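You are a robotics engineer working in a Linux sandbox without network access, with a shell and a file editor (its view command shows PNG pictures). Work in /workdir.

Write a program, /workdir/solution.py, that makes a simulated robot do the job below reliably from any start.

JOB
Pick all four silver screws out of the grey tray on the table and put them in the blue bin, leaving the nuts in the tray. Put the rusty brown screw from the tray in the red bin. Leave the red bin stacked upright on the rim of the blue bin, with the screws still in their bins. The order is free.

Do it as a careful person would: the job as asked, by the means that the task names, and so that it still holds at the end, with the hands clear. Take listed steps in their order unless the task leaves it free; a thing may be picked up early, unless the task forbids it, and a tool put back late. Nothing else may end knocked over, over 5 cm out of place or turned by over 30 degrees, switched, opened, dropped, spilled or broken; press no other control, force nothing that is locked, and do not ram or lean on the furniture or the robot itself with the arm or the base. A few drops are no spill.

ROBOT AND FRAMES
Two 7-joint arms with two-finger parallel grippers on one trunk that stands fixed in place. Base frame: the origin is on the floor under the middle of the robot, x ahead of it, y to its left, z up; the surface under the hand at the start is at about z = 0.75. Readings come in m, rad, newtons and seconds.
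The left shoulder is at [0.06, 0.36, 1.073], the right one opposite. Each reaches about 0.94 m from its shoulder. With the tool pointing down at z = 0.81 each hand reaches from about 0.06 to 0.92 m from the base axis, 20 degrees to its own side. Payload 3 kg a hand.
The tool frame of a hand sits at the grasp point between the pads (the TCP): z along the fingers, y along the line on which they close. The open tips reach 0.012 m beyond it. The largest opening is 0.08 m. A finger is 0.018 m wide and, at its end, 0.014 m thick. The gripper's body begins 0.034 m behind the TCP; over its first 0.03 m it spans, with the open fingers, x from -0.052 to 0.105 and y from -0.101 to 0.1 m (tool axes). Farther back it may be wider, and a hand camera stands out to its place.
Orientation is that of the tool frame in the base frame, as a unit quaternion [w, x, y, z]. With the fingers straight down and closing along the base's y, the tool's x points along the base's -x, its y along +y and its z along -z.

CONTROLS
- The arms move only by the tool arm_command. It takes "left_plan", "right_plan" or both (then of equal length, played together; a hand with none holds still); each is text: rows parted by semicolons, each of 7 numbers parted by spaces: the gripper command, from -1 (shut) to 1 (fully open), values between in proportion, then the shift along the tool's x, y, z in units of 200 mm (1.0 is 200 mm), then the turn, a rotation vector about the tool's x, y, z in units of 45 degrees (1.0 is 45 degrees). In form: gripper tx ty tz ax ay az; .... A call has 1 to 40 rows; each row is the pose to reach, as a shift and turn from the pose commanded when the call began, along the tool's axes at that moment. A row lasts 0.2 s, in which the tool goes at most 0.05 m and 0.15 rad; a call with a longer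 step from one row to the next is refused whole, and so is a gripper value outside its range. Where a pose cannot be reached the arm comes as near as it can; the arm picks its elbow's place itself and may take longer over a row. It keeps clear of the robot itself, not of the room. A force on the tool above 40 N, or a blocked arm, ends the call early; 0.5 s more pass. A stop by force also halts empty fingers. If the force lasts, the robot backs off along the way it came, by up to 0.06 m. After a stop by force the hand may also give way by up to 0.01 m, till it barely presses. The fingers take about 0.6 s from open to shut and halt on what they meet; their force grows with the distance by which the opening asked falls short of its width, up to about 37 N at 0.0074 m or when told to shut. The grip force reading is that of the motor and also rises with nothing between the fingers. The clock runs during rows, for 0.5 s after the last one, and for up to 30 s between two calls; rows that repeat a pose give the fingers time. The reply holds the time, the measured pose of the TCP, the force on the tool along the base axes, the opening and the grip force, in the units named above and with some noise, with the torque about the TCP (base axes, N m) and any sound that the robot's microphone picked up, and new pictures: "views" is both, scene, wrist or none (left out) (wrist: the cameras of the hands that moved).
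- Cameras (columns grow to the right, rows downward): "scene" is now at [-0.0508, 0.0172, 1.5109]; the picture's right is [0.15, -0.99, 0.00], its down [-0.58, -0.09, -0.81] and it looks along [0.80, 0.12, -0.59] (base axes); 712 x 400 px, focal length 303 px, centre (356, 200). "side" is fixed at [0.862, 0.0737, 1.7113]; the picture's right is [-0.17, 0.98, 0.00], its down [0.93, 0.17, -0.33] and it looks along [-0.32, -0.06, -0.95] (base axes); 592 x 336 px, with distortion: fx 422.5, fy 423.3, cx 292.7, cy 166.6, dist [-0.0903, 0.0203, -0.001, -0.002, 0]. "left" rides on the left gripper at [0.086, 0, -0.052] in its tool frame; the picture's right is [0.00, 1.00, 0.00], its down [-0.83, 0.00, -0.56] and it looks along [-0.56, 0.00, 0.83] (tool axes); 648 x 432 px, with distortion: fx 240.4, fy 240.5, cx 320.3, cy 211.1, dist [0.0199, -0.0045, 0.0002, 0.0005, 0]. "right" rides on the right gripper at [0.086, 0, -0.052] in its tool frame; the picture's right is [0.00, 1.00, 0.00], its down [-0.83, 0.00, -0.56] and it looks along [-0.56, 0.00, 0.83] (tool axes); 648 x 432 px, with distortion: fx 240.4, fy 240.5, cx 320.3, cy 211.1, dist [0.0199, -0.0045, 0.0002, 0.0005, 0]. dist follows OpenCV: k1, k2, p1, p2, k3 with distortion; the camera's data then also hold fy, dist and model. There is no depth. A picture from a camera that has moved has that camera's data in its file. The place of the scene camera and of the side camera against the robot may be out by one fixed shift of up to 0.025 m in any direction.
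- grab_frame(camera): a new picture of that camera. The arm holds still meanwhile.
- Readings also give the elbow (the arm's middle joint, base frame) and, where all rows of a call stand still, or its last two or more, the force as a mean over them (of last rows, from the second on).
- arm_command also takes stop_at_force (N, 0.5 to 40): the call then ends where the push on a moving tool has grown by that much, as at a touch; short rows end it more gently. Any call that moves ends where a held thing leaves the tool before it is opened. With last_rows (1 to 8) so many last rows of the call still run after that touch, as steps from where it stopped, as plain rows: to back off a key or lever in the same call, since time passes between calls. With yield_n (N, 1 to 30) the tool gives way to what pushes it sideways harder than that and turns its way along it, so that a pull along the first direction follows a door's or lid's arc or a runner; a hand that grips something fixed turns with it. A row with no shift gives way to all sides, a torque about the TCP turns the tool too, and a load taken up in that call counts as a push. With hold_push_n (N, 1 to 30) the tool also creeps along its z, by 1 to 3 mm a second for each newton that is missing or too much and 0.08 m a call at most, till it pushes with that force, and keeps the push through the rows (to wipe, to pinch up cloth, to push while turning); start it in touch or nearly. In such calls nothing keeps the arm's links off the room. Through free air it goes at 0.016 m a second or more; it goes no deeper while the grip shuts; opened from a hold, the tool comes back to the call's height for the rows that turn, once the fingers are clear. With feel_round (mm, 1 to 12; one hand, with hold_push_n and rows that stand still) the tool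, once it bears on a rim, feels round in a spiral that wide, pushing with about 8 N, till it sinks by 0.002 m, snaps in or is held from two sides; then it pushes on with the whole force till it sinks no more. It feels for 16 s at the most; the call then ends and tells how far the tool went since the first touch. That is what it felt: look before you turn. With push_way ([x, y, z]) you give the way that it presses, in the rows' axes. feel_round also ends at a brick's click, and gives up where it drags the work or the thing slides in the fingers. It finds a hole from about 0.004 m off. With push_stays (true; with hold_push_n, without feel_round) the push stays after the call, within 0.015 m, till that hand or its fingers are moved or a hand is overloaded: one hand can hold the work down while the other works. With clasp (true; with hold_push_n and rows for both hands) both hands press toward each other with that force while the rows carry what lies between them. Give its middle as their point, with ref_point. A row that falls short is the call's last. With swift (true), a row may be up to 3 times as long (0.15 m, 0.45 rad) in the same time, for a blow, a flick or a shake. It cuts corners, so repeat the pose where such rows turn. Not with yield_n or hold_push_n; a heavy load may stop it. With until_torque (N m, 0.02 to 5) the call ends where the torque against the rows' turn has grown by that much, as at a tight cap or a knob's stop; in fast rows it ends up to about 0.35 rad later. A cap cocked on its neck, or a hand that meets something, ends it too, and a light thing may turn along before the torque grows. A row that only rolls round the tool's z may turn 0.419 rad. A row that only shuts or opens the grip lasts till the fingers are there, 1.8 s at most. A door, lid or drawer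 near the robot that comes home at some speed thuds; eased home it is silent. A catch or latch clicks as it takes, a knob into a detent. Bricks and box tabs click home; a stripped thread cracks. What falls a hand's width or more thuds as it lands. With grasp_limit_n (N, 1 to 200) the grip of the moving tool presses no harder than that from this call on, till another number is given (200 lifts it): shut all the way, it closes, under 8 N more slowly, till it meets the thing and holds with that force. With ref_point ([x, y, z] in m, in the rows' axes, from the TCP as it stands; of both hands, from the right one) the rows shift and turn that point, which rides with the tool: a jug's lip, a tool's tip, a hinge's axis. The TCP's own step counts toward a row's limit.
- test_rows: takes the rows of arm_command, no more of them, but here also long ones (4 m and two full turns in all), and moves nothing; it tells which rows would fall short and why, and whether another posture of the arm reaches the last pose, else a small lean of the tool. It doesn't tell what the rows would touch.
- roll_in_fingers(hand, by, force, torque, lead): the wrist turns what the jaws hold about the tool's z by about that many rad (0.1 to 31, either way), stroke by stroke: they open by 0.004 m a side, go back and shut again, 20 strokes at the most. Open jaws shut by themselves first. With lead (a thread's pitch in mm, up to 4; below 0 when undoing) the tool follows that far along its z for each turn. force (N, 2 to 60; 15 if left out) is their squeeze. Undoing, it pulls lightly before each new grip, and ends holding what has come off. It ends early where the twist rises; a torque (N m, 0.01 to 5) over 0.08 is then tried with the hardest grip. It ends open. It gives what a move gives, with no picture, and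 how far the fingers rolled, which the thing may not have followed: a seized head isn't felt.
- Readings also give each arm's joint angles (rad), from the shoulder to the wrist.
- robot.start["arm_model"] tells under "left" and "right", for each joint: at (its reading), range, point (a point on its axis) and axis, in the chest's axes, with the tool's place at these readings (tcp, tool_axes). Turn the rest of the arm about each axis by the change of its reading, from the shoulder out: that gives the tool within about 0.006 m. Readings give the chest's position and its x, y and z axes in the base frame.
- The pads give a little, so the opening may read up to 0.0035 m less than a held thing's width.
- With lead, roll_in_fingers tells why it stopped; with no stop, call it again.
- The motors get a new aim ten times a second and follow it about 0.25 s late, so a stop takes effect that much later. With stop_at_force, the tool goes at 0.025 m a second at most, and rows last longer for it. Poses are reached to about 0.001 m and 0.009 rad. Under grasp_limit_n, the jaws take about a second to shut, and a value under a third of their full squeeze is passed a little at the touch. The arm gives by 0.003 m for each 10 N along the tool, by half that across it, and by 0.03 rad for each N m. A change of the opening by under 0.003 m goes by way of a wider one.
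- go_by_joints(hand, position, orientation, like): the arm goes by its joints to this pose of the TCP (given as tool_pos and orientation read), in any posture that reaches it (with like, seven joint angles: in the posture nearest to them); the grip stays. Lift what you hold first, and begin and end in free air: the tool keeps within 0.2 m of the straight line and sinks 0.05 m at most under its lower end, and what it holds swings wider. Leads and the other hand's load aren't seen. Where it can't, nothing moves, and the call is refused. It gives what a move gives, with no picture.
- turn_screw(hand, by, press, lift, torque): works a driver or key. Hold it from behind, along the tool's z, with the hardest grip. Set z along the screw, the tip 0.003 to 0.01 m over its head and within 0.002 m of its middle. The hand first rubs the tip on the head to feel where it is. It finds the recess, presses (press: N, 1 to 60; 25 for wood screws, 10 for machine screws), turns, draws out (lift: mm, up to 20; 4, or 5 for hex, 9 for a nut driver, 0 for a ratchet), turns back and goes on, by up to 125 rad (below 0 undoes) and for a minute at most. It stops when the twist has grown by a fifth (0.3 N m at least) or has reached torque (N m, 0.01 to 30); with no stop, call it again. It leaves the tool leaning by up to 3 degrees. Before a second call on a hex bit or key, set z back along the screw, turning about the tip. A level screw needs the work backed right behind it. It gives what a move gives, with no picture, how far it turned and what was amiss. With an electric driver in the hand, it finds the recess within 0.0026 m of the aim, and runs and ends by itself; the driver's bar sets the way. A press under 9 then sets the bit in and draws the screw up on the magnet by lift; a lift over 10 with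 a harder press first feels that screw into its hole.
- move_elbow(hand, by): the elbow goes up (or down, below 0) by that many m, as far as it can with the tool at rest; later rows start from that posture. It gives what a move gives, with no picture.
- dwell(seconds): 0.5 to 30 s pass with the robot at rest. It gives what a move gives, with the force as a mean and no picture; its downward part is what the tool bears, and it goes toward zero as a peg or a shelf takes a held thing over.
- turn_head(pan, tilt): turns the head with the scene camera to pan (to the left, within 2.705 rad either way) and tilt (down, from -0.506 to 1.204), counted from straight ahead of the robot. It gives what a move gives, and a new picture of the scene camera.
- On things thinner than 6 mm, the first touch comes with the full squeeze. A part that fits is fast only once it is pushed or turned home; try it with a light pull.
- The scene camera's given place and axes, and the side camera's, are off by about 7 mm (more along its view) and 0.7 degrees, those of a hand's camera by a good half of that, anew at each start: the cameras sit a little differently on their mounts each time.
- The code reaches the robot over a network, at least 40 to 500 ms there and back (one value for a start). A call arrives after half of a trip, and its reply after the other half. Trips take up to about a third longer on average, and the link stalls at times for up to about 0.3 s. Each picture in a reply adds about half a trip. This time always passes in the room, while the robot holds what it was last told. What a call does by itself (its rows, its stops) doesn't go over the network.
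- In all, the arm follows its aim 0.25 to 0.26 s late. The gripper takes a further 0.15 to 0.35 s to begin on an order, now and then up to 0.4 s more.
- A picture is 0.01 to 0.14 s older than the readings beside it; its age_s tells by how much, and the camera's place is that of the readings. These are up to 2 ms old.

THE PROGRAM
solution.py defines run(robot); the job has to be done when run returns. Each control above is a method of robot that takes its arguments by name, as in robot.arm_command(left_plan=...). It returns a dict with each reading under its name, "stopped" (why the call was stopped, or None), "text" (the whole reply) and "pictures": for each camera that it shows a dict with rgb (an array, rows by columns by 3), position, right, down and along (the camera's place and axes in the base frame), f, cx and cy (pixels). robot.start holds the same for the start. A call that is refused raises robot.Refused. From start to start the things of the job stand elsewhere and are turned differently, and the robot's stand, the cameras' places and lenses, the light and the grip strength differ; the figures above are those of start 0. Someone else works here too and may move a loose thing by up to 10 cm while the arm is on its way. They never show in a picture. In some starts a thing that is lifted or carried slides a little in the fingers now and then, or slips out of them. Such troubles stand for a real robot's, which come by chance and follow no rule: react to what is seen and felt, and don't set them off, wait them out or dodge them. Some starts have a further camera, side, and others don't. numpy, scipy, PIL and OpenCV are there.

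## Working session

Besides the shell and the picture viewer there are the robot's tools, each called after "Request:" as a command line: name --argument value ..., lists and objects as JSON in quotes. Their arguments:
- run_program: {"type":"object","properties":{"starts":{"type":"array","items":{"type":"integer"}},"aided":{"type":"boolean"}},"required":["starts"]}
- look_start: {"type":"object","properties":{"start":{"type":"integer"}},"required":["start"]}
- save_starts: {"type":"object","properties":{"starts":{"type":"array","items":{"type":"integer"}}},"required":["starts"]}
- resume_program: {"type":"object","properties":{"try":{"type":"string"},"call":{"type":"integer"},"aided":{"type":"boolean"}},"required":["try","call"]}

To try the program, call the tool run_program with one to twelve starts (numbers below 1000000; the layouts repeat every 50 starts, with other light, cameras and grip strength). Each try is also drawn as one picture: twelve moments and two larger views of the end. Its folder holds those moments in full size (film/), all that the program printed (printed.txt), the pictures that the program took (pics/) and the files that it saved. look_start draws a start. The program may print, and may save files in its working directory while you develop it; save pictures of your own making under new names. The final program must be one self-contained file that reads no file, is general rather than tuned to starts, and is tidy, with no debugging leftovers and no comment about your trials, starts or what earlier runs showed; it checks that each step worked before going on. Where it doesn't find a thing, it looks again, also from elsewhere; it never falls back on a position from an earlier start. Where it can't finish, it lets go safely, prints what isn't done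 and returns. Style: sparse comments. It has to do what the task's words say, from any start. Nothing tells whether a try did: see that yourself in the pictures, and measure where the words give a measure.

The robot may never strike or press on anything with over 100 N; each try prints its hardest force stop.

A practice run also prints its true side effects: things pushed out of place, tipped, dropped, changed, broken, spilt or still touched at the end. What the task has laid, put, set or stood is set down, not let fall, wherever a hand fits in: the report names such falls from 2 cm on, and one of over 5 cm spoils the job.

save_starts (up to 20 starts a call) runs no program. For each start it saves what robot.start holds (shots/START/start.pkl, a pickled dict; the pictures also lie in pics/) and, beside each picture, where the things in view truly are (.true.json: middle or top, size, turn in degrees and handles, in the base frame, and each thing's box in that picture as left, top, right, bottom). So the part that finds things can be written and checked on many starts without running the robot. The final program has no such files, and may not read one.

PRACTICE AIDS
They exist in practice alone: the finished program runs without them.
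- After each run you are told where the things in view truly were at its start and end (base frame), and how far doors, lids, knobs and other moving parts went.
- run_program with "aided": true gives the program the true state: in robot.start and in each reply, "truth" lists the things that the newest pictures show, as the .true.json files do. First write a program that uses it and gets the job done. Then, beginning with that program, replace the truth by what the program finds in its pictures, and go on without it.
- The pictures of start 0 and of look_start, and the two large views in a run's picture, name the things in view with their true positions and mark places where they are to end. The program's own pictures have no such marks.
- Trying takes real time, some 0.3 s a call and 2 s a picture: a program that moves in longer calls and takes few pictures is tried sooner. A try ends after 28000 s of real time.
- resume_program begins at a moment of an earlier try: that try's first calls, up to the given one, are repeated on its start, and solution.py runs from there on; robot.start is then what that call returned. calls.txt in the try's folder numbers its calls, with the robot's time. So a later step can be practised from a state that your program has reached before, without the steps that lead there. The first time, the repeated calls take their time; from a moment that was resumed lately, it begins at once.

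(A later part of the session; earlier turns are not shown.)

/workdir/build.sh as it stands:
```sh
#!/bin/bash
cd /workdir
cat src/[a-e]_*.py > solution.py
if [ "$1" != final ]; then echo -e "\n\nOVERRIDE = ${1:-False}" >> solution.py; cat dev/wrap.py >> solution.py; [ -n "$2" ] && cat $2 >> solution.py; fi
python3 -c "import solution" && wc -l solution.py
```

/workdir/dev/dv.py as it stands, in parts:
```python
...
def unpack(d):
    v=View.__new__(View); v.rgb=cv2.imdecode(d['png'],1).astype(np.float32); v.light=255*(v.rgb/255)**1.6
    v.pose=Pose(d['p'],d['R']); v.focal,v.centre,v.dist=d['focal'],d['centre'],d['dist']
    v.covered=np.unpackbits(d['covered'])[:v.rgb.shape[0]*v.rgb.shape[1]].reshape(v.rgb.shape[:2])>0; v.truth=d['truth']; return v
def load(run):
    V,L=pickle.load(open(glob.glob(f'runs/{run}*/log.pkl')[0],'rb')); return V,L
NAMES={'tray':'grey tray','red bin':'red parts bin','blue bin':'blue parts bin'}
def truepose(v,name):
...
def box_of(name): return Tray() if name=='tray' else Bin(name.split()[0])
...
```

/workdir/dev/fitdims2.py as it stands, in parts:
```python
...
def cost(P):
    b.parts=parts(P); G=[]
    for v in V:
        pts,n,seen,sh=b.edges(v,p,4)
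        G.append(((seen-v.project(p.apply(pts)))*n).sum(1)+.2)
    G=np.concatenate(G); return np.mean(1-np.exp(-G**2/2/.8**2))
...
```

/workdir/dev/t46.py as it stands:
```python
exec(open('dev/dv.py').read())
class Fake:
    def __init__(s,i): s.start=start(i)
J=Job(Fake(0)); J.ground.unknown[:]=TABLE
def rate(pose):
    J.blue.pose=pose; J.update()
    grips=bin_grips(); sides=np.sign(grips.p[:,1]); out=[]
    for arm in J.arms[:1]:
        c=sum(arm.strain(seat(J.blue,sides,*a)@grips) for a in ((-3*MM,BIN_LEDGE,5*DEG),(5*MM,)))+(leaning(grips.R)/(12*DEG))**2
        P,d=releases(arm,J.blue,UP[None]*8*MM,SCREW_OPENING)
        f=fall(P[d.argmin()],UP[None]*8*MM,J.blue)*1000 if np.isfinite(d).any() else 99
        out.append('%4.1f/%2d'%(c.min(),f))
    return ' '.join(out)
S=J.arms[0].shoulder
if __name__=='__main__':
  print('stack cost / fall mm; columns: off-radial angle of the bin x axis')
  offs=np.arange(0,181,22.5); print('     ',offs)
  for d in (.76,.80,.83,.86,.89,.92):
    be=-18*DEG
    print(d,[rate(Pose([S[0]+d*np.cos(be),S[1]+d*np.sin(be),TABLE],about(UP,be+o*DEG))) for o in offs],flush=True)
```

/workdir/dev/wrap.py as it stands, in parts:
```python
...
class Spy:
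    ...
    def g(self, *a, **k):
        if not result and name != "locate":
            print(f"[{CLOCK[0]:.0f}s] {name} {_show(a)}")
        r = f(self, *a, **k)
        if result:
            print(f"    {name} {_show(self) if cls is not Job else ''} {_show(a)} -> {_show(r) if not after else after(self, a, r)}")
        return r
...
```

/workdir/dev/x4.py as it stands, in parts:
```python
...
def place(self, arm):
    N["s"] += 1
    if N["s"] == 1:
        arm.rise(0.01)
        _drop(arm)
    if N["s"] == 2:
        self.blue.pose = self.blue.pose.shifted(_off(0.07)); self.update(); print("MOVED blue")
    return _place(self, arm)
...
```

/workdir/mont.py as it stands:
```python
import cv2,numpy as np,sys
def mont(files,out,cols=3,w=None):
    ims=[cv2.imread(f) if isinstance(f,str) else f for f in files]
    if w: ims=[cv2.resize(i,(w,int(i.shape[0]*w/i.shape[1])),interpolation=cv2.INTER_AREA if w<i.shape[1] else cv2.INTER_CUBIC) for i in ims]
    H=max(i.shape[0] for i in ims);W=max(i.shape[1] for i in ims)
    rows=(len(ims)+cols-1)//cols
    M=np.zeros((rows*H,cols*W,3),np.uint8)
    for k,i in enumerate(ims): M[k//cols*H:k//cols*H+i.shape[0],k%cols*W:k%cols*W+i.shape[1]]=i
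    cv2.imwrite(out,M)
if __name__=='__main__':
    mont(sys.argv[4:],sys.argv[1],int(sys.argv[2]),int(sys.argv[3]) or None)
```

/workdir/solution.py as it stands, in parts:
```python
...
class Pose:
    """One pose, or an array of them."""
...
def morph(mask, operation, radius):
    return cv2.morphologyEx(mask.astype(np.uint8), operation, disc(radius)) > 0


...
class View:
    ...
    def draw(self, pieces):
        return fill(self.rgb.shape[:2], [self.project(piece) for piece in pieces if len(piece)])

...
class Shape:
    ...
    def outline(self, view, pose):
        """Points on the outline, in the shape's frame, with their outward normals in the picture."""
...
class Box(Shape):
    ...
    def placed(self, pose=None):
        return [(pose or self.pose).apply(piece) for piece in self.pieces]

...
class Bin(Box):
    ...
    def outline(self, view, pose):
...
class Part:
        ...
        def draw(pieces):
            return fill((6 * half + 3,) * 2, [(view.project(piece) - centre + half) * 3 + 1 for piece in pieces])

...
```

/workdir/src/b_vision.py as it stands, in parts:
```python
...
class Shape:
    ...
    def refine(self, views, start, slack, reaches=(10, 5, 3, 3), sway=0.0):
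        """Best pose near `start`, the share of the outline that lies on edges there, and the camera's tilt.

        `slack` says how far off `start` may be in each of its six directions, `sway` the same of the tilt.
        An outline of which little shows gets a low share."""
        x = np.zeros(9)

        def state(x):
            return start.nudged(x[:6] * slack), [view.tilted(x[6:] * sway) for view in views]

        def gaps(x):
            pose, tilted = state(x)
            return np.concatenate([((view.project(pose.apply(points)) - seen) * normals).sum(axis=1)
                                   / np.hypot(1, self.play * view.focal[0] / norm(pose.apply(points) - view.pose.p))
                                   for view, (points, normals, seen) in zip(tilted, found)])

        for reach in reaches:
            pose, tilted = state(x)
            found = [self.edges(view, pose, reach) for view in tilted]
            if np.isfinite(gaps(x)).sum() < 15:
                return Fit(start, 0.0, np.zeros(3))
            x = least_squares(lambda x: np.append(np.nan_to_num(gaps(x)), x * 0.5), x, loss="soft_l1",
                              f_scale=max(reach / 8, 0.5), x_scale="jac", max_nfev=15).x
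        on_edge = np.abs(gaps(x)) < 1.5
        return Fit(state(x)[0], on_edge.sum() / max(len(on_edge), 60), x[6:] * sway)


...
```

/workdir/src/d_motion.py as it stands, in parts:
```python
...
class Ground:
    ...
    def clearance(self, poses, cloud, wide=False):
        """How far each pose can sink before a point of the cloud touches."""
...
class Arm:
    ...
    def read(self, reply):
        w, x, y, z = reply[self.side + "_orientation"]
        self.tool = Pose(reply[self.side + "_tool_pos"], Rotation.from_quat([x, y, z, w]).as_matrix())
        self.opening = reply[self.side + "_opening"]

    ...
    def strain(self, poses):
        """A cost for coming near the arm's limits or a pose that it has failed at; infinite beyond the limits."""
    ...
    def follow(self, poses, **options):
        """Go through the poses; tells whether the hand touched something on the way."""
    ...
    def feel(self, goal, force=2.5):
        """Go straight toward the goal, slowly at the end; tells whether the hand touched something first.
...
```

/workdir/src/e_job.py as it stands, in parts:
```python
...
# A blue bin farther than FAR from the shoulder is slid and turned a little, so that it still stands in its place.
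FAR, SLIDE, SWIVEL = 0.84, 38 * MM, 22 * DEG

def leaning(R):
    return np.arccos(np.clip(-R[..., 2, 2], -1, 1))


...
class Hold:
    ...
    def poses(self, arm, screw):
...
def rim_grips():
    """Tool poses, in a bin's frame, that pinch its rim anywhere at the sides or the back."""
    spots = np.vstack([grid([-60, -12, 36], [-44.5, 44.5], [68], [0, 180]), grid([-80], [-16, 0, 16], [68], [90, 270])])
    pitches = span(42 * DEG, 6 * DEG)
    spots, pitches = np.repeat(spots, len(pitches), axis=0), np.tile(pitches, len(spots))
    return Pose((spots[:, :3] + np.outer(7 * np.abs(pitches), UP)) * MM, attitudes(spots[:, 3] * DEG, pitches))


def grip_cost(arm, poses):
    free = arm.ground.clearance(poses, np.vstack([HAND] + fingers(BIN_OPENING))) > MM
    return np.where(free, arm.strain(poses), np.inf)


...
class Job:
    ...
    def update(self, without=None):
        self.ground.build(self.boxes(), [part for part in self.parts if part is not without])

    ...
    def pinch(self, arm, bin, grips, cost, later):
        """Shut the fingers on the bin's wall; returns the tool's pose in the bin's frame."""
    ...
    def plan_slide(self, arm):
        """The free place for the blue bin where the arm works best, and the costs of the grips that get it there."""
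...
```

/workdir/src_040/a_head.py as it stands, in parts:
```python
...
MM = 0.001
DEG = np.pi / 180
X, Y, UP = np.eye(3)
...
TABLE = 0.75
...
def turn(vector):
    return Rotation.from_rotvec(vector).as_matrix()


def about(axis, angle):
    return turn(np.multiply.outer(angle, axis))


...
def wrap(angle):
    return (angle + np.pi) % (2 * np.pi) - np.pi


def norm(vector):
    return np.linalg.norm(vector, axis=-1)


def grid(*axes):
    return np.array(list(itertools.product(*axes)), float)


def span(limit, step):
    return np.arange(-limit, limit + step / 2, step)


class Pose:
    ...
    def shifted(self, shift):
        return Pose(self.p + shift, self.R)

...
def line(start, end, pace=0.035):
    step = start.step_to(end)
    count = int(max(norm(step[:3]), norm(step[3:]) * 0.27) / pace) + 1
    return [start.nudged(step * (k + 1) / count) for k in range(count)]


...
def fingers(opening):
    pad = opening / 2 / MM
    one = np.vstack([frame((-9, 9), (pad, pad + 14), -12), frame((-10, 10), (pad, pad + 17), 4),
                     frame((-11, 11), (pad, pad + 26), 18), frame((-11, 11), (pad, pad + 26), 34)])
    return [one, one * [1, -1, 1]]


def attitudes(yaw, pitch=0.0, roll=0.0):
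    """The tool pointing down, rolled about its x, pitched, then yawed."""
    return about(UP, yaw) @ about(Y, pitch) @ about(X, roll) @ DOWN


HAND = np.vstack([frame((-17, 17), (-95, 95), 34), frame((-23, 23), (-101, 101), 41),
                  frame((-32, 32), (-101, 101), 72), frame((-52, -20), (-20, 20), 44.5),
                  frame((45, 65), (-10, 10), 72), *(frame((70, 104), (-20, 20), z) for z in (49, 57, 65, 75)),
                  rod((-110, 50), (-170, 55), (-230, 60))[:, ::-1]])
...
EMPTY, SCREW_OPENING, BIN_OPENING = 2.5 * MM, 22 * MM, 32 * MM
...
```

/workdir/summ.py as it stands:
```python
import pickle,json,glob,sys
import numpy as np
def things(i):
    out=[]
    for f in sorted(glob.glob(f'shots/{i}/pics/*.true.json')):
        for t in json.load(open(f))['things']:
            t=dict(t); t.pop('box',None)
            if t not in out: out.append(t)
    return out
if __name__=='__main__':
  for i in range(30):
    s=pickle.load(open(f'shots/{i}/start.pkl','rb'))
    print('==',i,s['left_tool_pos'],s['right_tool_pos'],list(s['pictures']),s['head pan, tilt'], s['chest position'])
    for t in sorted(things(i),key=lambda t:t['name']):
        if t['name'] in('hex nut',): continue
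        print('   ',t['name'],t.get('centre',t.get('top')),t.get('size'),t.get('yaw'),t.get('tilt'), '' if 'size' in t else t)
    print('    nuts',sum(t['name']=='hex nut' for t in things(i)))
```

```bash
cd /workdir; cat > dev/t49.py <<'E'
exec(open('dev/dv.py').read())
V,L=load('047_start14')
for e in L:
    if e[0]=='move' and 86<=e[1]<=100: print(e[1],e[3],e[4],e[7],e[8],(e[11] or '')[:40],'|',e[9][:80].replace('\n',' '))
for k in (17,18,19,20,21): print(k,V[k]['p'],[(t['centre'],t['yaw'],t['tilt']) for t in V[k]['truth'] if t['name']=='blue parts bin'])
mont([unpack(V[k]).rgb[...,::-1].astype(np.uint8) for k in (19,20)],'v/a.png',2)
E
python3 dev/t49.py; sed -n 86,100p runs/047_start14/calls.txt | tr '\n' ';'; ls runs/047_start14/film
```

```text
90 [0.8063, 0.1982, 0.8988] [0.272, 0.606, 0.711, -0.23] 0.0319 [0.2, 0.6, 0.3]  | 
92 [0.8046, 0.1993, 0.8689] [0.275, 0.605, 0.71, -0.233] 0.0319 [-0.3, -0.2, -0.5]  | 
93 [0.8039, 0.1993, 0.8337] [0.275, 0.605, 0.71, -0.233] 0.0318 [-0.1, -0.1, 1.3] stopped in row 8 (left hand): the force  | 
94 [0.8039, 0.1993, 0.8337] [0.275, 0.605, 0.71, -0.233] 0.0318 [0.4, -0.4, 0.2]  | 
95 [0.8065, 0.1988, 0.8825] [0.274, 0.605, 0.711, -0.233] 0.0319 [-0.1, 0.0, -0.2]  | 
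98 [0.8632, 0.1436, 0.9454] [0.127, 0.131, 0.983, -0.016] 0.0319 [-0.2, 0.2, 0.4]  | 
17 [0.9129 0.1625 0.9849] [([0.859, 0.144, 0.787], 9.0, 0)]
18 [0.7739 0.1678 0.9738] [([0.859, 0.144, 0.787], 9.0, 0)]
19 [0.7904 0.294  0.8811] [([0.859, 0.144, 0.787], 9.0, 0)]
20 [0.7726 0.1678 0.9736] [([0.796, 0.143, 0.787], 4.0, 0)]
21 [0.7219 0.07   0.9643] [([0.796, 0.143, 0.787], 4.0, 0)]
86 163.6 s grab_frame;87 168.3 s move_elbow;88 168.6 s test_rows;89 168.8 s test_rows;90 172.6 s arm_command;91 172.9 s grab_frame;92 174.2 s arm_command;93 177.6 s arm_command;94 179.1 s arm_command;95 180.3 s arm_command;96 181.7 s move_elbow;97 182.0 s test_rows;98 185.8 s arm_command;99 186.1 s grab_frame;100 188.2 s move_elbow;00_0s.png
01_15s.png
02_28s.png
03_47s.png
04_66s.png
05_90s.png
06_107s.png
07_136s.png
08_163s.png
09_192s.png
10_215s.png
11_244s.png
```

View /workdir/v/a.png

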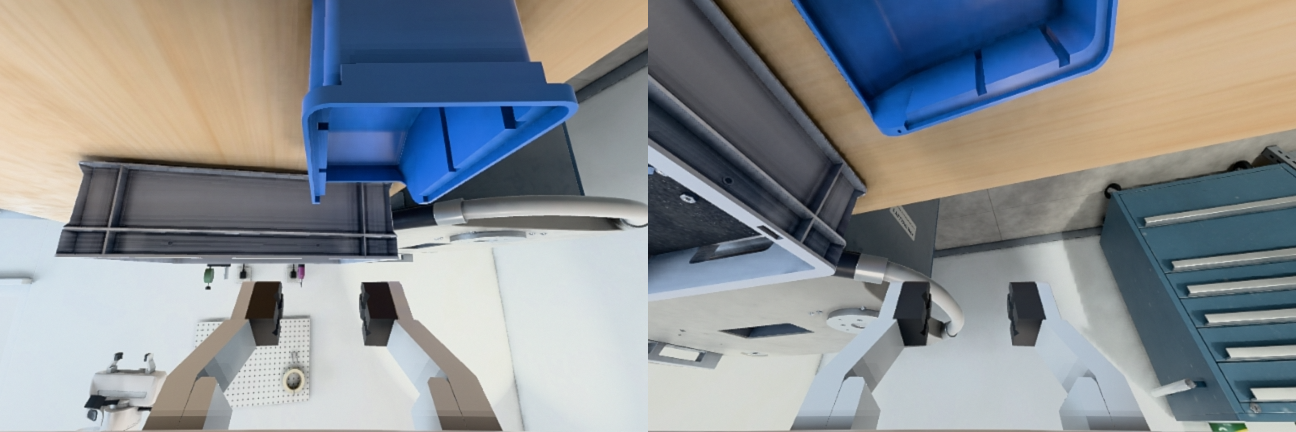

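```bash
cd /workdir; sed -i 's/FAR, SLIDE, SWIVEL = 0.84, 38 \* MM/FAR, SLIDE, SWIVEL = 0.84, 36 * MM/' src/e_job.py; ./build.sh final; cat > dev/t50.py <<'E'
exec(open('dev/dv.py').read())
import os
for run in sorted(glob.glob('runs/03[4-8]*')+glob.glob('runs/04[1-6]*')):
    if not os.path.exists(run+'/log.pkl'): continue
    V,L=pickle.load(open(run+'/log.pkl','rb')); C={}; out=[]; last=None
    R=[e for e in L if e[0]=='refine']
    for k,e in enumerate(R):
        if e[5]<0.45: continue
        b=box_of(e[1]); vs=[unpack(V[i]) for i in e[2]]
        if e[1]=='blue bin' and k and R[k-1][1]=='red bin' and R[k-1][2]==e[2] and R[k-1][4][0][2]>.8:
            for v in vs: v.covered|=morph(v.draw(Bin('red').placed(Pose(*R[k-1][4]))),cv2.MORPH_DILATE,4)
            tag='under'
        else: tag=e[1]
        n=sum(len(b.outline(v,Pose(*e[4]))[0]) for v in vs)
        out.append((n,tag,round(float(e[5]),2)))
    print(run[5:],sorted(out)[:3],flush=True)
E
timeout 400 python3 dev/t50.py; diff src_040/e_job.py src/e_job.py | grep '^>' | cut -c3- | awk 'length>120' ; awk 'length>120' solution.py; python3 -m pyflakes solution.py 2>/dev/null
```

```text
1515 solution.py
038_start153 [(139, 'red bin', 0.9), (139, 'red bin', 0.91), (140, 'tray', 0.96)]
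038_start156 [(150, 'tray', 1.0), (150, 'tray', 1.0), (156, 'blue bin', 0.72)]
038_start164 [(142, 'red bin', 1.0), (142, 'red bin', 1.0), (143, 'tray', 0.99)]
038_start172 [(154, 'blue bin', 0.6), (154, 'tray', 0.99), (154, 'tray', 0.99)]
038_start29 [(141, 'tray', 0.99), (151, 'tray', 0.7), (152, 'blue bin', 0.77)]
041_start41 [(16, 'blue bin', 0.81), (38, 'blue bin', 0.92), (50, 'blue bin', 0.76)]
042_start41 [(157, 'blue bin', 0.91), (167, 'blue bin', 0.68), (170, 'blue bin', 0.94)]
045_start40 [(115, 'blue bin', 1.0), (116, 'blue bin', 0.98), (119, 'red bin', 0.63)]
046_start40 [(118, 'blue bin', 0.97), (118, 'red bin', 0.62), (119, 'blue bin', 0.97)]
```

```bash
cd /workdir; sed -i 's/max(len(on_edge), 60)/max(len(on_edge), 80)/' src/b_vision.py; ./build.sh final; cp solution.py final_v2.py; cp -r src src_048; diff final_v1.py solution.py | grep '^>' | cut -c3- | head -150; grep -n "OVERRIDE\|truth\|pickle\|open(" solution.py
```

```text
1515 solution.py
        `slack` says how far off `start` may be in each of its six directions, `sway` the same of the tilt.
        An outline of which little shows gets a low share."""
        on_edge = np.abs(gaps(x)) < 1.5
        return Fit(state(x)[0], on_edge.sum() / max(len(on_edge), 80), x[6:] * sway)
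    def clear(self, box, margin):
        self.unknown[box.covers(self.coarse, margin)] = TABLE

            self.clear(box, 6 * MM)
# A blue bin farther than FAR from the shoulder is slid and turned a little, so that it still stands in its place.
FAR, SLIDE, SWIVEL = 0.84, 36 * MM, 22 * DEG
    level = np.arcsin(arm.rest.R[2, 0]) if arm.rest else 0.0
    cost += 1.5 * np.abs(pitch) + 10 * abs(aside) * np.abs(pitch - level)
def rim_grips():
    """Tool poses, in a bin's frame, that pinch its rim anywhere at the sides or the back."""
    spots = np.vstack([grid([-60, -12, 36], [-44.5, 44.5], [68], [0, 180]), grid([-80], [-16, 0, 16], [68], [90, 270])])
    pitches = span(42 * DEG, 6 * DEG)
    spots, pitches = np.repeat(spots, len(pitches), axis=0), np.tile(pitches, len(spots))
    return Pose((spots[:, :3] + np.outer(7 * np.abs(pitches), UP)) * MM, attitudes(spots[:, 3] * DEG, pitches))


def grip_cost(arm, poses):
    free = arm.ground.clearance(poses, np.vstack([HAND] + fingers(BIN_OPENING))) > MM
    return np.where(free, arm.strain(poses), np.inf)


def seatings(arm, blue):
    """For each grip on the red bin, the cost of seating it, and the tool's first and last pose in doing so."""
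    grips = bin_grips()
    sides = np.sign(grips.p[:, 1])
    tilted, level = seat(blue, sides, -3 * MM, BIN_LEDGE, 5 * DEG) @ grips, seat(blue, sides, 5 * MM) @ grips
    return grip_cost(arm, tilted) + grip_cost(arm, level) + (leaning(grips.R) / (12 * DEG)) ** 2, tilted, level


        self.stacked, self.turns, self.slides_left, self.carried = False, 0, 3, None
        self.keep_in_reach()
    # ------------------------------------------------------------ bins
    def pinch(self, arm, bin, grips, cost, later):
        """Shut the fingers on the bin's wall; returns the tool's pose in the bin's frame."""
        grip = grips[arm.hover(bin.pose @ grips, cost, 0.075, later)]
        goal = self.confirm(arm, bin, bin.pose @ grip)
        if not 4 * MM < arm.opening < 15 * MM:
            raise Trouble(f"the fingers did not close on the {bin.name}'s wall")
        # The jaws centre the wall; any other error of the hand stays in the grip.
        return grip.nudged(goal.step_to(arm.tool) * [1, 0, 1, 0, 1, 0])

    def plan_slide(self, arm):
        """The free place for the blue bin where the arm works best, and the costs of the grips that get it there."""
        # In the bin's shadow the table does not look like wood.
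        self.ground.clear(self.blue, 0.03)
        self.update()
        home, grips, options = self.blue.pose, rim_grips(), []
        take = grip_cost(arm, home @ grips) + (leaning(grips.R) / (20 * DEG)) ** 2
        way = (arm.shoulder - home.p) * [1, 1, 0]
        aside, angle = grid(span(40 * DEG, 20 * DEG), span(SWIVEL, SWIVEL / 2)).T
        places = Pose(home.p + about(UP, aside) @ way * SLIDE / norm(way), about(UP, angle) @ home.R)
        self.blue.pose = None
        self.update()
        for place in places[self.ground.clearance(places, self.blue.cloud()) > -2 * MM]:
            self.blue.pose = place
            self.update()
            work = min(seatings(arm, self.blue)[0].min(), 99) + min(self.onward(self.blue)[arm], 99)
            options.append((place, take + grip_cost(arm, place @ grips) + work))
        self.blue.pose = home
        self.update()
        if not options:
            raise Trouble("there is no room to slide the blue bin nearer")
        return min(options, key=lambda option: option[1].min())

    def slide_blue(self, arm):
        self.locate(self.blue, arm)
        place, cost = self.plan_slide(arm)
        grip = self.pinch(arm, self.blue, rim_grips(), cost, [(place @ rim_grips(), 0.06)])
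        self.slides_left = 0
        try:
            arm.rise(3 * MM)
            if not arm.feel((place @ grip).shifted(UP * 3 * MM), 4):
                arm.feel(place @ grip)
        finally:
            arm.release(BIN_OPENING, 0.06)
        self.blue.pose = place
        self.update()
        self.locate(self.blue, arm)

    def keep_in_reach(self):
        while self.slides_left and self.blue.pose:
            arm = self.nearest_arm(self.blue.pose.p)
            if norm((self.blue.pose.p - arm.shoulder)[:2]) < FAR:
                return
            self.slides_left -= 1
            self.attempt(self.slide_blue, arm)

    def plan_grip(self):
        """An arm, the costs of its grips and the poses that follow; none follow if the bin must first be turned."""
        direct, turning, grips = [], [], bin_grips()
        for arm in self.arms:
            take, (cost, tilted, level) = grip_cost(arm, self.red.pose @ grips), seatings(arm, self.blue)
            turning.append((arm, take + (leaning(grips.R) / (12 * DEG)) ** 2 + 14 + 20 * self.turns, []))
            if np.isfinite(cost).any():
                direct.append((arm, take + cost, [(tilted, 0.03), (level, 0.01)]))
        if not direct:
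            raise Trouble("neither arm reaches over the blue bin")
        return min(direct + turning, key=lambda option: option[1].min())

    def take_red(self, arm, cost, later):
        arm.rest, self.carried = self.pinch(arm, self.red, bin_grips(), cost, later), self.red
        arm.load = arm.rest.local(self.red.cloud())
            self.keep_in_reach()
```

Request:
run_program --starts '[42,43,44,45]'

```text
start 42: the program ran to its end; ended at 974 s after 481 calls; force stops 0; side effects: button head screw was let fall 4 cm into its place; button head screw was let fall 2 cm into its place; button head screw was let fall 4 cm into its place; button head screw was let fall 2 cm into its place; picture: runs/048_start42/film.png
truly, at the start (base frame, m): button head screw middle [0.7, -0.17, 0.826], turned -90.0 degrees; blue parts bin middle [0.887, 0.056, 0.787], turned 151.0 degrees; button head screw middle [0.688, -0.29, 0.819], turned -90.0 degrees; button head screw middle [0.76, -0.29, 0.826], turned -90.0 degrees; button head screw middle [0.808, -0.29, 0.819], turned -90.0 degrees; rusty screw middle [0.688, -0.23, 0.819], turned -90.0 degrees; red parts bin middle [0.438, 0.08, 0.787], turned 162.0 degrees; blue bin's stacking rim top [0.886, 0.055, 0.819], turned 151.0 degrees; scale power key middle [0.472, -0.549, 0.784], slid to -0.0 (shut 0.0, open 0.002)
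truly, at the end (base frame, m): blue parts bin middle [0.887, 0.056, 0.787], turned 151.0 degrees; button head screw middle [0.91, 0.026, 0.757], turned 146.0 degrees; rusty screw middle [0.434, 0.105, 0.757], turned 67.0 degrees; red parts bin middle [0.438, 0.08, 0.787], turned 162.0 degrees; blue bin's stacking rim top [0.886, 0.055, 0.819], turned 151.0 degrees; gauge lifting knob middle [0.5, -0.815, 0.919], slid to -0.0 (shut 0.0, open 0.025); scale power key middle [0.472, -0.549, 0.784], slid to -0.0 (shut 0.0, open 0.002); scale tare key middle [0.472, -0.585, 0.784], slid to -0.0 (shut 0.0, open 0.002); gauge power key middle [0.485, -0.815, 0.886], slid to -0.0 (shut 0.0, open 0.002); scale part dial middle [0.481, -0.692, 0.793], turned to -45.0 degrees (shut -45.0, open 45.0); counting scale middle [0.57, -0.62, 0.782], turned -90.0 degrees; pick-up magnet middle [0.58, 0.56, 0.783], turned -90.0 degrees; thickness gauge middle [0.525, -0.815, 0.842], turned -90.0 degrees; tapped test plate middle [0.56, 0.74, 0.76], turned -90.0 degrees
truly, parts that move: scale power key slides from 0 (shut) to 2 (open) mm: -0 at the start, -0 to -0 on the way, -0 at the end; gauge lifting knob slides from 0 (shut) to 25 (open) mm: -0 at the start, -0 to -0 on the way, -0 at the end; scale tare key slides from 0 (shut) to 2 (open) mm: -0 at the start, -0 to -0 on the way, -0 at the end; scale part dial turns from -45 (shut) to 45 (open) degrees: -45 at the start, -45 to -45 on the way, -45 at the end; top right small parts cabinet drawer slides from 0 (shut) to 125 (open) mm: 0 at the start, 0 to 0 on the way, 0 at the end; gauge power key slides from 0 (shut) to 2 (open) mm: -0 at the start, -0 to -0 on the way, -0 at the end
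the left arm cannot get there
the left arm cannot get there
the left arm cannot get there
neither arm reaches over the blue bin
neither arm reaches over the blue bin
neither arm reaches over the blue bin
neither arm reaches over the blue bin
neither arm reaches over the blue bin
neither arm reaches over the blue bin
neither arm reaches over the blue bin
neither arm reaches over the blue bin
Not done: the red bin is not stacked on the blue bin.

start 43: the program ran to its end; ended at 458 s after 273 calls; force stops 0; side effects: none; picture: runs/048_start43/film.png
truly, at the start (base frame, m): button head screw middle [0.584, 0.01, 0.826], turned -90.0 degrees; blue parts bin middle [0.666, 0.335, 0.787], turned 159.0 degrees; button head screw middle [0.572, -0.11, 0.819], turned -90.0 degrees; button head screw middle [0.644, -0.11, 0.826], turned -90.0 degrees; button head screw middle [0.692, -0.11, 0.819], turned -90.0 degrees; rusty screw middle [0.572, -0.05, 0.819], turned -90.0 degrees; red parts bin middle [0.369, 0.374, 0.787], turned -55.0 degrees; blue bin's stacking rim top [0.666, 0.334, 0.819], turned 159.0 degrees; hex nut middle [0.669, -0.037, 0.817], turned -71.0 degrees; hex nut middle [0.686, -0.035, 0.817], turned -48.0 degrees; hex nut middle [0.691, -0.024, 0.817], turned -85.0 degrees; hex nut middle [0.66, -0.018, 0.817], turned -105.0 degrees; grey tray middle [0.634, -0.05, 0.809], turned -90.0 degrees; hex nut middle [0.711, -0.009, 0.82], turned -139.0 degrees; foam insert middle [0.634, -0.05, 0.784], turned -90.0 degrees; hex nut middle [0.746, -0.016, 0.817], turned -90.0 degrees
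truly, at the end (base frame, m): blue parts bin middle [0.664, 0.336, 0.787], turned 159.0 degrees; button head screw middle [0.672, 0.355, 0.757], turned 68.0 degrees; button head screw middle [0.682, 0.365, 0.757], turned 68.0 degrees; rusty screw middle [0.684, 0.368, 0.827], turned 85.0 degrees; red parts bin middle [0.665, 0.338, 0.857], turned 159.0 degrees; blue bin's stacking rim top [0.663, 0.335, 0.819], turned 159.0 degrees; gauge lifting knob middle [0.5, -0.815, 0.919], slid to -0.0 (shut 0.0, open 0.025); scale power key middle [0.472, -0.549, 0.784], slid to -0.0 (shut 0.0, open 0.002); scale tare key middle [0.472, -0.585, 0.784], slid to -0.0 (shut 0.0, open 0.002); scale part dial middle [0.481, -0.692, 0.793], turned to -45.0 degrees (shut -45.0, open 45.0); counting scale middle [0.57, -0.62, 0.782], turned -90.0 degrees; pick-up magnet middle [0.58, 0.56, 0.783], turned -90.0 degrees; thickness gauge middle [0.525, -0.815, 0.842], turned -90.0 degrees; tapped test plate middle [0.56, 0.74, 0.76], turned -90.0 degrees
truly, parts that move: scale power key slides from 0 (shut) to 2 (open) mm: -0 at the start, -0 to -0 on the way, -0 at the end; scale tare key slides from 0 (shut) to 2 (open) mm: -0 at the start, -0 to -0 on the way, -0 at the end; scale part dial turns from -45 (shut) to 45 (open) degrees: -45 at the start, -45 to -45 on the way, -45 at the end; gauge lifting knob slides from 0 (shut) to 25 (open) mm: -0 at the start, -0 to -0 on the way, -0 at the end; top right small parts cabinet drawer slides from 0 (shut) to 125 (open) mm: 0 at the start, 0 to 0 on the way, 0 at the end; middle right small parts cabinet drawer slides from 0 (shut) to 125 (open) mm: 0 at the start, 0 to 0 on the way, 0 at the end; top third small parts cabinet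 drawer slides from 0 (shut) to 125 (open) mm: 0 at the start, 0 to 0 on the way, 0 at the end; middle third small parts cabinet drawer slides from 0 (shut) to 125 (open) mm: 0 at the start, 0 to 0 on the way, 0 at the end

start 44: the program ran to its end; ended at 517 s after 277 calls; force stops 0; side effects: none; picture: runs/048_start44/film.png
truly, at the start (base frame, m): button head screw middle [0.7, -0.15, 0.826], turned -90.0 degrees; blue parts bin middle [0.754, 0.15, 0.787], turned -4.0 degrees; button head screw middle [0.688, -0.27, 0.819], turned -90.0 degrees; button head screw middle [0.76, -0.27, 0.826], turned -90.0 degrees; button head screw middle [0.808, -0.27, 0.819], turned -90.0 degrees; rusty screw middle [0.688, -0.21, 0.819], turned -90.0 degrees; red parts bin middle [0.281, 0.001, 0.787], turned 45.0 degrees; blue bin's stacking rim top [0.754, 0.151, 0.819], turned -4.0 degrees; grey tray middle [0.75, -0.21, 0.809], turned -90.0 degrees; foam insert middle [0.75, -0.21, 0.784], turned -90.0 degrees; hex nut middle [0.785, -0.197, 0.817], turned -71.0 degrees; hex nut middle [0.776, -0.178, 0.817], turned -105.0 degrees; hex nut middle [0.802, -0.195, 0.817], turned -48.0 degrees; hex nut middle [0.807, -0.184, 0.817], turned -85.0 degrees; hex nut middle [0.798, -0.153, 0.817], turned -62.0 degrees; hex nut middle [0.827, -0.169, 0.82], turned -139.0 degrees
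truly, at the end (base frame, m): button head screw middle [0.769, 0.11, 0.757], turned 112.0 degrees; blue parts bin middle [0.75, 0.15, 0.787], turned -5.0 degrees; button head screw middle [0.765, 0.124, 0.757], turned -79.0 degrees; red parts bin middle [0.75, 0.148, 0.857], turned -5.0 degrees; blue bin's stacking rim top [0.75, 0.151, 0.819], turned -5.0 degrees; scale power key middle [0.472, -0.749, 0.784], slid to -0.0 (shut 0.0, open 0.002); tapped test plate middle [0.56, 0.54, 0.76], turned -90.0 degrees; scale tare key middle [0.472, -0.785, 0.784], slid to -0.0 (shut 0.0, open 0.002)
truly, parts that move: scale power key slides from 0 (shut) to 2 (open) mm: -0 at the start, -0 to -0 on the way, -0 at the end; scale tare key slides from 0 (shut) to 2 (open) mm: -0 at the start, -0 to -0 on the way, -0 at the end; top right small parts cabinet drawer slides from 0 (shut) to 125 (open) mm: 0 at the start, 0 to 0 on the way, 0 at the end; middle right small parts cabinet drawer slides from 0 (shut) to 125 (open) mm: 0 at the start, 0 to 0 on the way, 0 at the end; top third small parts cabinet drawer slides from 0 (shut) to 125 (open) mm: 0 at the start, 0 to 0 on the way, 0 at the end; middle third small parts cabinet drawer slides from 0 (shut) to 125 (open) mm: 0 at the start, 0 to 0 on the way, 0 at the end; bottom right small parts cabinet drawer slides from 0 (shut) to 125 (open) mm: 0 at the start, 0 to 0 on the way, 0 at the end; top second small parts cabinet drawer slides from 0 (shut) to 125 (open) mm: 0 at the start, 0 to 0 on the way, 0 at the end

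start 45: the program ran to its end; ended at 486 s after 282 calls; force stops 0; side effects: none; picture: runs/048_start45/film.png
truly, at the start (base frame, m): button head screw middle [0.75, 0.122, 0.826], turned -90.0 degrees; blue parts bin middle [0.765, 0.414, 0.787], turned 147.0 degrees; button head screw middle [0.738, 0.002, 0.819], turned -90.0 degrees; button head screw middle [0.81, 0.002, 0.826], turned -90.0 degrees; button head screw middle [0.858, 0.002, 0.819], turned -90.0 degrees; rusty screw middle [0.738, 0.062, 0.819], turned -90.0 degrees; red parts bin middle [0.473, 0.334, 0.787], turned 73.0 degrees; blue bin's stacking rim top [0.764, 0.413, 0.819], turned 147.0 degrees; pick-up magnet middle [0.63, 0.51, 0.783], turned -90.0 degrees; grey tray middle [0.8, 0.062, 0.809], turned -90.0 degrees; yellow test screw middle [0.556, 0.672, 0.754], turned -120.0 degrees
truly, at the end (base frame, m): blue parts bin middle [0.761, 0.416, 0.787], turned 148.0 degrees; button head screw middle [0.776, 0.425, 0.757], turned -88.0 degrees; button head screw middle [0.786, 0.443, 0.757], turned -103.0 degrees; rusty screw middle [0.777, 0.433, 0.827], turned -130.0 degrees; red parts bin middle [0.763, 0.42, 0.857], turned 148.0 degrees; blue bin's stacking rim top [0.76, 0.415, 0.819], turned 148.0 degrees; scale power key middle [0.522, -0.599, 0.784], slid to -0.0 (shut 0.0, open 0.002); scale tare key middle [0.522, -0.635, 0.784], slid to -0.0 (shut 0.0, open 0.002); gauge lifting knob middle [0.55, -0.865, 0.919], slid to -0.0 (shut 0.0, open 0.025); scale part dial middle [0.531, -0.742, 0.793], turned to -45.0 degrees (shut -45.0, open 45.0); gauge power key middle [0.536, -0.865, 0.886], slid to -0.0 (shut 0.0, open 0.002); counting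 scale middle [0.62, -0.67, 0.782], turned -90.0 degrees; pick-up magnet middle [0.63, 0.51, 0.783], turned -90.0 degrees; tapped test plate middle [0.61, 0.69, 0.76], turned -90.0 degrees
truly, parts that move: scale power key slides from 0 (shut) to 2 (open) mm: -0 at the start, -0 to -0 on the way, -0 at the end; scale tare key slides from 0 (shut) to 2 (open) mm: -0 at the start, -0 to -0 on the way, -0 at the end; scale part dial turns from -45 (shut) to 45 (open) degrees: -45 at the start, -45 to -45 on the way, -45 at the end; top right small parts cabinet drawer slides from 0 (shut) to 125 (open) mm: 0 at the start, 0 to 0 on the way, 0 at the end; top third small parts cabinet drawer slides from 0 (shut) to 125 (open) mm: 0 at the start, 0 to 0 on the way, 0 at the end; middle right small parts cabinet drawer slides from 0 (shut) to 125 (open) mm: 0 at the start, 0 to 0 on the way, 0 at the end; middle third small parts cabinet drawer slides from 0 (shut) to 125 (open) mm: 0 at the start, 0 to 0 on the way, 0 at the end; top second small parts cabinet drawer slides from 0 (shut) to 125 (open) mm: 0 at the start, 0 to 0 on the way, 0 at the end
```

```bash
cd /workdir; cat > dev/t51.py <<'E'
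exec(open('dev/t46.py').read().split("if __name__")[0])
arm=J.arms[0]
def case(home,tray):
    J.tray.pose=tray; J.blue.pose=home; J.update(); t=time.time()
    try: place,c=J.plan_slide(arm)
    except Trouble as e: return str(e)
    t=time.time()-t; g=rim_grips()[c.argmin()]
    return ' '.join(map(str,['->',round(np.degrees(wrap((yaw(place)-yaw(home))*DEG))),((place.p-home.p)*1000).round()[:2],'cost %.1f'%c.min(),(g.p*1000).round()[:2],'pitch %d roll %d'%(np.degrees(np.arcsin(g.R[2,0])),np.degrees(np.arcsin(g.R[2,1]))),rate(home),'=>',rate(place),'%.1fs'%t]))
h=Pose([.887,.056,TABLE],about(UP,61*DEG))
print('42 no tray',case(h,None)); print('42 tray   ',case(h,Pose([.75,-.23,TABLE],np.eye(3))))
if len(sys.argv)>1:
  print('40',case(Pose([.922,.078,TABLE],about(UP,128*DEG)),Pose([.8,-.27,TABLE],np.eye(3))))
  for d in (.885,.91):
    for o in np.arange(-180,180,30):
        be=-20*DEG; home=Pose([S[0]+d*np.cos(be),S[1]+d*np.sin(be),TABLE],about(UP,be+o*DEG))
        print(d,o,case(home,Pose([.78,home.p[1]-.27,TABLE],np.eye(3))),flush=True)
E
python3 dev/t51.py
python3 - <<'E'
import sys; sys.path.insert(0,'dev'); from sub import sub
src=open('src/e_job.py').read()
a=src.index('def rim_grips'); b=src.index('def grip_cost')
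open('src/e_job.py','w').write(src[:a]+'''def rim_grips():
    """Tool poses, in a bin's frame, that pinch its rim at a side or the back, also leaning away from the bin."""
    walls = np.array([(u, s * 44.5, s * 90) for u in (-60, -12, 36) for s in (1, -1)]
                     + [(-80, v, 180) for v in (-16, 0, 16)])
    wall, yaw, pitch, roll = grid(range(len(walls)), [-90, 90], span(42, 6), [0, 7, 14, 21]).T
    u, v, outward = walls[wall.astype(int)].T
    R = about(UP, outward * DEG) @ about(Y, roll * DEG) @ attitudes(yaw * DEG, pitch * DEG)
    return Pose(np.column_stack([u, v, 68 + np.abs(pitch) / 8]) * MM, R)


def unrolled(grips):
    """The grips turned so that the jaws close level."""
    jaws = grips.R[..., 1]
    axis = np.cross(UP, jaws)
    return Pose(grips.p, turn(axis / norm(axis)[..., None] * np.arcsin(jaws[..., 2:])) @ grips.R)


'''+src[b:])
sub('e', '''        take = grip_cost(arm, home @ grips) + (leaning(grips.R) / (20 * DEG)) ** 2
''', '''        take = grip_cost(arm, home @ grips) + (leaning(grips.R) / (20 * DEG)) ** 2 + 10 * np.abs(grips.R[:, 2, 1])
''')
sub('e', 'take + grip_cost(arm, place @ grips) + work', 'take + grip_cost(arm, place @ unrolled(grips)) + work')
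sub('e', '''        grip = self.pinch(arm, self.blue, rim_grips(), cost, [(place @ rim_grips(), 0.06)])
''', '''        grips = rim_grips()
        goal = place @ unrolled(self.pinch(arm, self.blue, grips, cost, [(place @ unrolled(grips), 0.06)]))
''')
sub('e', '''            if not arm.feel((place @ grip).shifted(UP * 3 * MM), 4):
                arm.feel(place @ grip)
''', '''            if not arm.follow(line(arm.aim, goal.shifted(UP * 3 * MM), 5 * MM), stop_at_force=6):
                arm.feel(goal)
''')
sub('e', '''    free = arm.ground.clearance(poses, np.vstack([HAND] + fingers(BIN_OPENING))) > MM
    return np.where(free, arm.strain(poses), np.inf)
''', '''    cost = arm.strain(poses)
    able = np.isfinite(cost)
    cost[able] += np.where(arm.ground.clearance(poses[able], np.vstack([HAND] + fingers(BIN_OPENING))) > MM, 0, np.inf)
    return cost
''')
E
./build.sh final; python3 dev/t51.py all
```

```text
42 no tray -> 22 [-34.  12.] cost 8.6 [-80.  16.] pitch -24 roll 0  inf/42 =>  1.7/20 2.2s
42 tray    -> -22 [-18.  31.] cost inf [-60. -44.] pitch -42 roll 0  inf/42 =>  1.5/36 2.7s
1527 solution.py
42 no tray -> 22 [-34.  12.] cost 8.6 [-80.  16.] pitch -24 roll 0  inf/42 =>  1.7/20 2.4s
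42 tray    -> -22 [-34.  12.] cost 12.5 [-60.  44.] pitch 5 roll 13  inf/42 =>  0.9/31 3.0s
40 -> 0 [-34.  11.] cost 12.6 [36. 44.] pitch -24 roll 0  inf/37 =>  4.8/17 2.6s
0.885 -180 -> 22 [-34.  12.] cost 7.8 [ 36. -44.] pitch -24 roll 0  inf/22 =>  3.0/12 3.2s
0.885 -150 -> 11 [-34.  12.] cost 6.3 [ 36. -44.] pitch -18 roll 0  7.3/27 =>  2.3/12 3.4s
0.885 -120 -> -22 [-34.  12.] cost 7.7 [ 36. -44.] pitch 17 roll 7  inf/33 =>  2.3/12 3.2s
0.885 -90 -> -22 [-34.  12.] cost 10.7 [-80. -16.] pitch -35 roll 0  inf/42 =>  2.1/20 3.0s
0.885 -60 -> 11 [-34.  12.] cost 10.8 [-80. -16.] pitch -18 roll 0  7.1/42 =>  1.1/31 3.0s
0.885 -30 -> -22 [-34.  12.] cost 10.1 [-60. -44.] pitch -12 roll 0  4.7/44 =>  1.1/31 2.7s
0.885 0 -> -22 [-34.  12.] cost 11.3 [-60.  44.] pitch -18 roll 0  7.3/44 =>  1.5/31 2.8s
0.885 30 -> 22 [-34.  12.] cost 10.8 [-80.  16.] pitch -12 roll 0  4.7/44 =>  1.2/31 2.8s
0.885 60 -> -11 [-34.  12.] cost 10.9 [-80.  16.] pitch -18 roll 0  7.1/42 =>  1.2/31 2.8s
0.885 90 -> 22 [-34.  12.] cost 12.4 [36. 44.] pitch -5 roll 13  inf/42 =>  2.1/20 2.9s
0.885 120 -> 22 [-34.  12.] cost 7.5 [36. 44.] pitch -17 roll 7  inf/37 =>  2.2/12 3.2s
0.885 150 -> -11 [-34.  12.] cost 6.1 [36. 44.] pitch -18 roll 0  7.3/22 =>  2.2/12 3.3s
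0.91 -180 -> 22 [-34.  12.] cost 15.2 [ 36. -44.] pitch -29 roll 0  inf/39 =>  6.1/17 2.6s
0.91 -150 -> 0 [-34.  12.] cost 14.1 [ 36. -44.] pitch -29 roll 0  inf/39 =>  5.4/17 2.9s
0.91 -120 -> -22 [-34.  12.] cost 16.2 [ 36. -44.] pitch 17 roll 13  inf/42 =>  5.2/22 2.6s
0.91 -90 -> 22 [-34.  12.] cost 24.1 [-80. -16.] pitch -42 roll 0  inf/99 =>  6.3/36 2.3s
0.91 -60 -> 22 [-34.  12.] cost 16.7 [-80. -16.] pitch -29 roll 0  inf/99 =>  3.3/36 2.3s
0.91 -30 -> 0 [-34.  12.] cost 15.1 [-60. -44.] pitch -18 roll 0  inf/99 =>  3.3/36 2.4s
0.91 0 -> -22 [-34.  12.] cost 15.7 [-60.  44.] pitch -24 roll 0  inf/99 =>  3.5/36 2.3s
0.91 30 -> 0 [-34.  12.] cost 16.5 [-80.  16.] pitch -17 roll 7  inf/99 =>  3.4/36 2.3s
0.91 60 -> -22 [-34.  12.] cost 16.6 [-80.  16.] pitch -29 roll 0  inf/99 =>  3.4/36 2.3s
0.91 90 -> -22 [-18.  31.] cost inf [-60.  44.] pitch -42 roll 0  inf/99 =>  9.0/42 2.3s
0.91 120 -> 22 [-34.  12.] cost 16.0 [36. 44.] pitch -17 roll 13  inf/99 =>  5.1/22 2.5s
0.91 150 -> 0 [-34.  12.] cost 13.9 [36. 44.] pitch -29 roll 0  inf/37 =>  5.4/22 2.6s
```

```bash
cd /workdir && cat build.sh && wc -l solution.py src/* && ls runs | tail -5 && awk 'length>120' solution.py
```

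```text
#!/bin/bash
cd /workdir
cat src/[a-e]_*.py > solution.py
if [ "$1" != final ]; then echo -e "\n\nOVERRIDE = ${1:-False}" >> solution.py; cat dev/wrap.py >> solution.py; [ -n "$2" ] && cat $2 >> solution.py; fi
python3 -c "import solution" && wc -l solution.py
  1527 solution.py
   166 src/a_head.py
   361 src/b_vision.py
   111 src/c_parts.py
   266 src/d_motion.py
   623 src/e_job.py
  3054 total
047_start26
048_start42
048_start43
048_start44
048_start45
```

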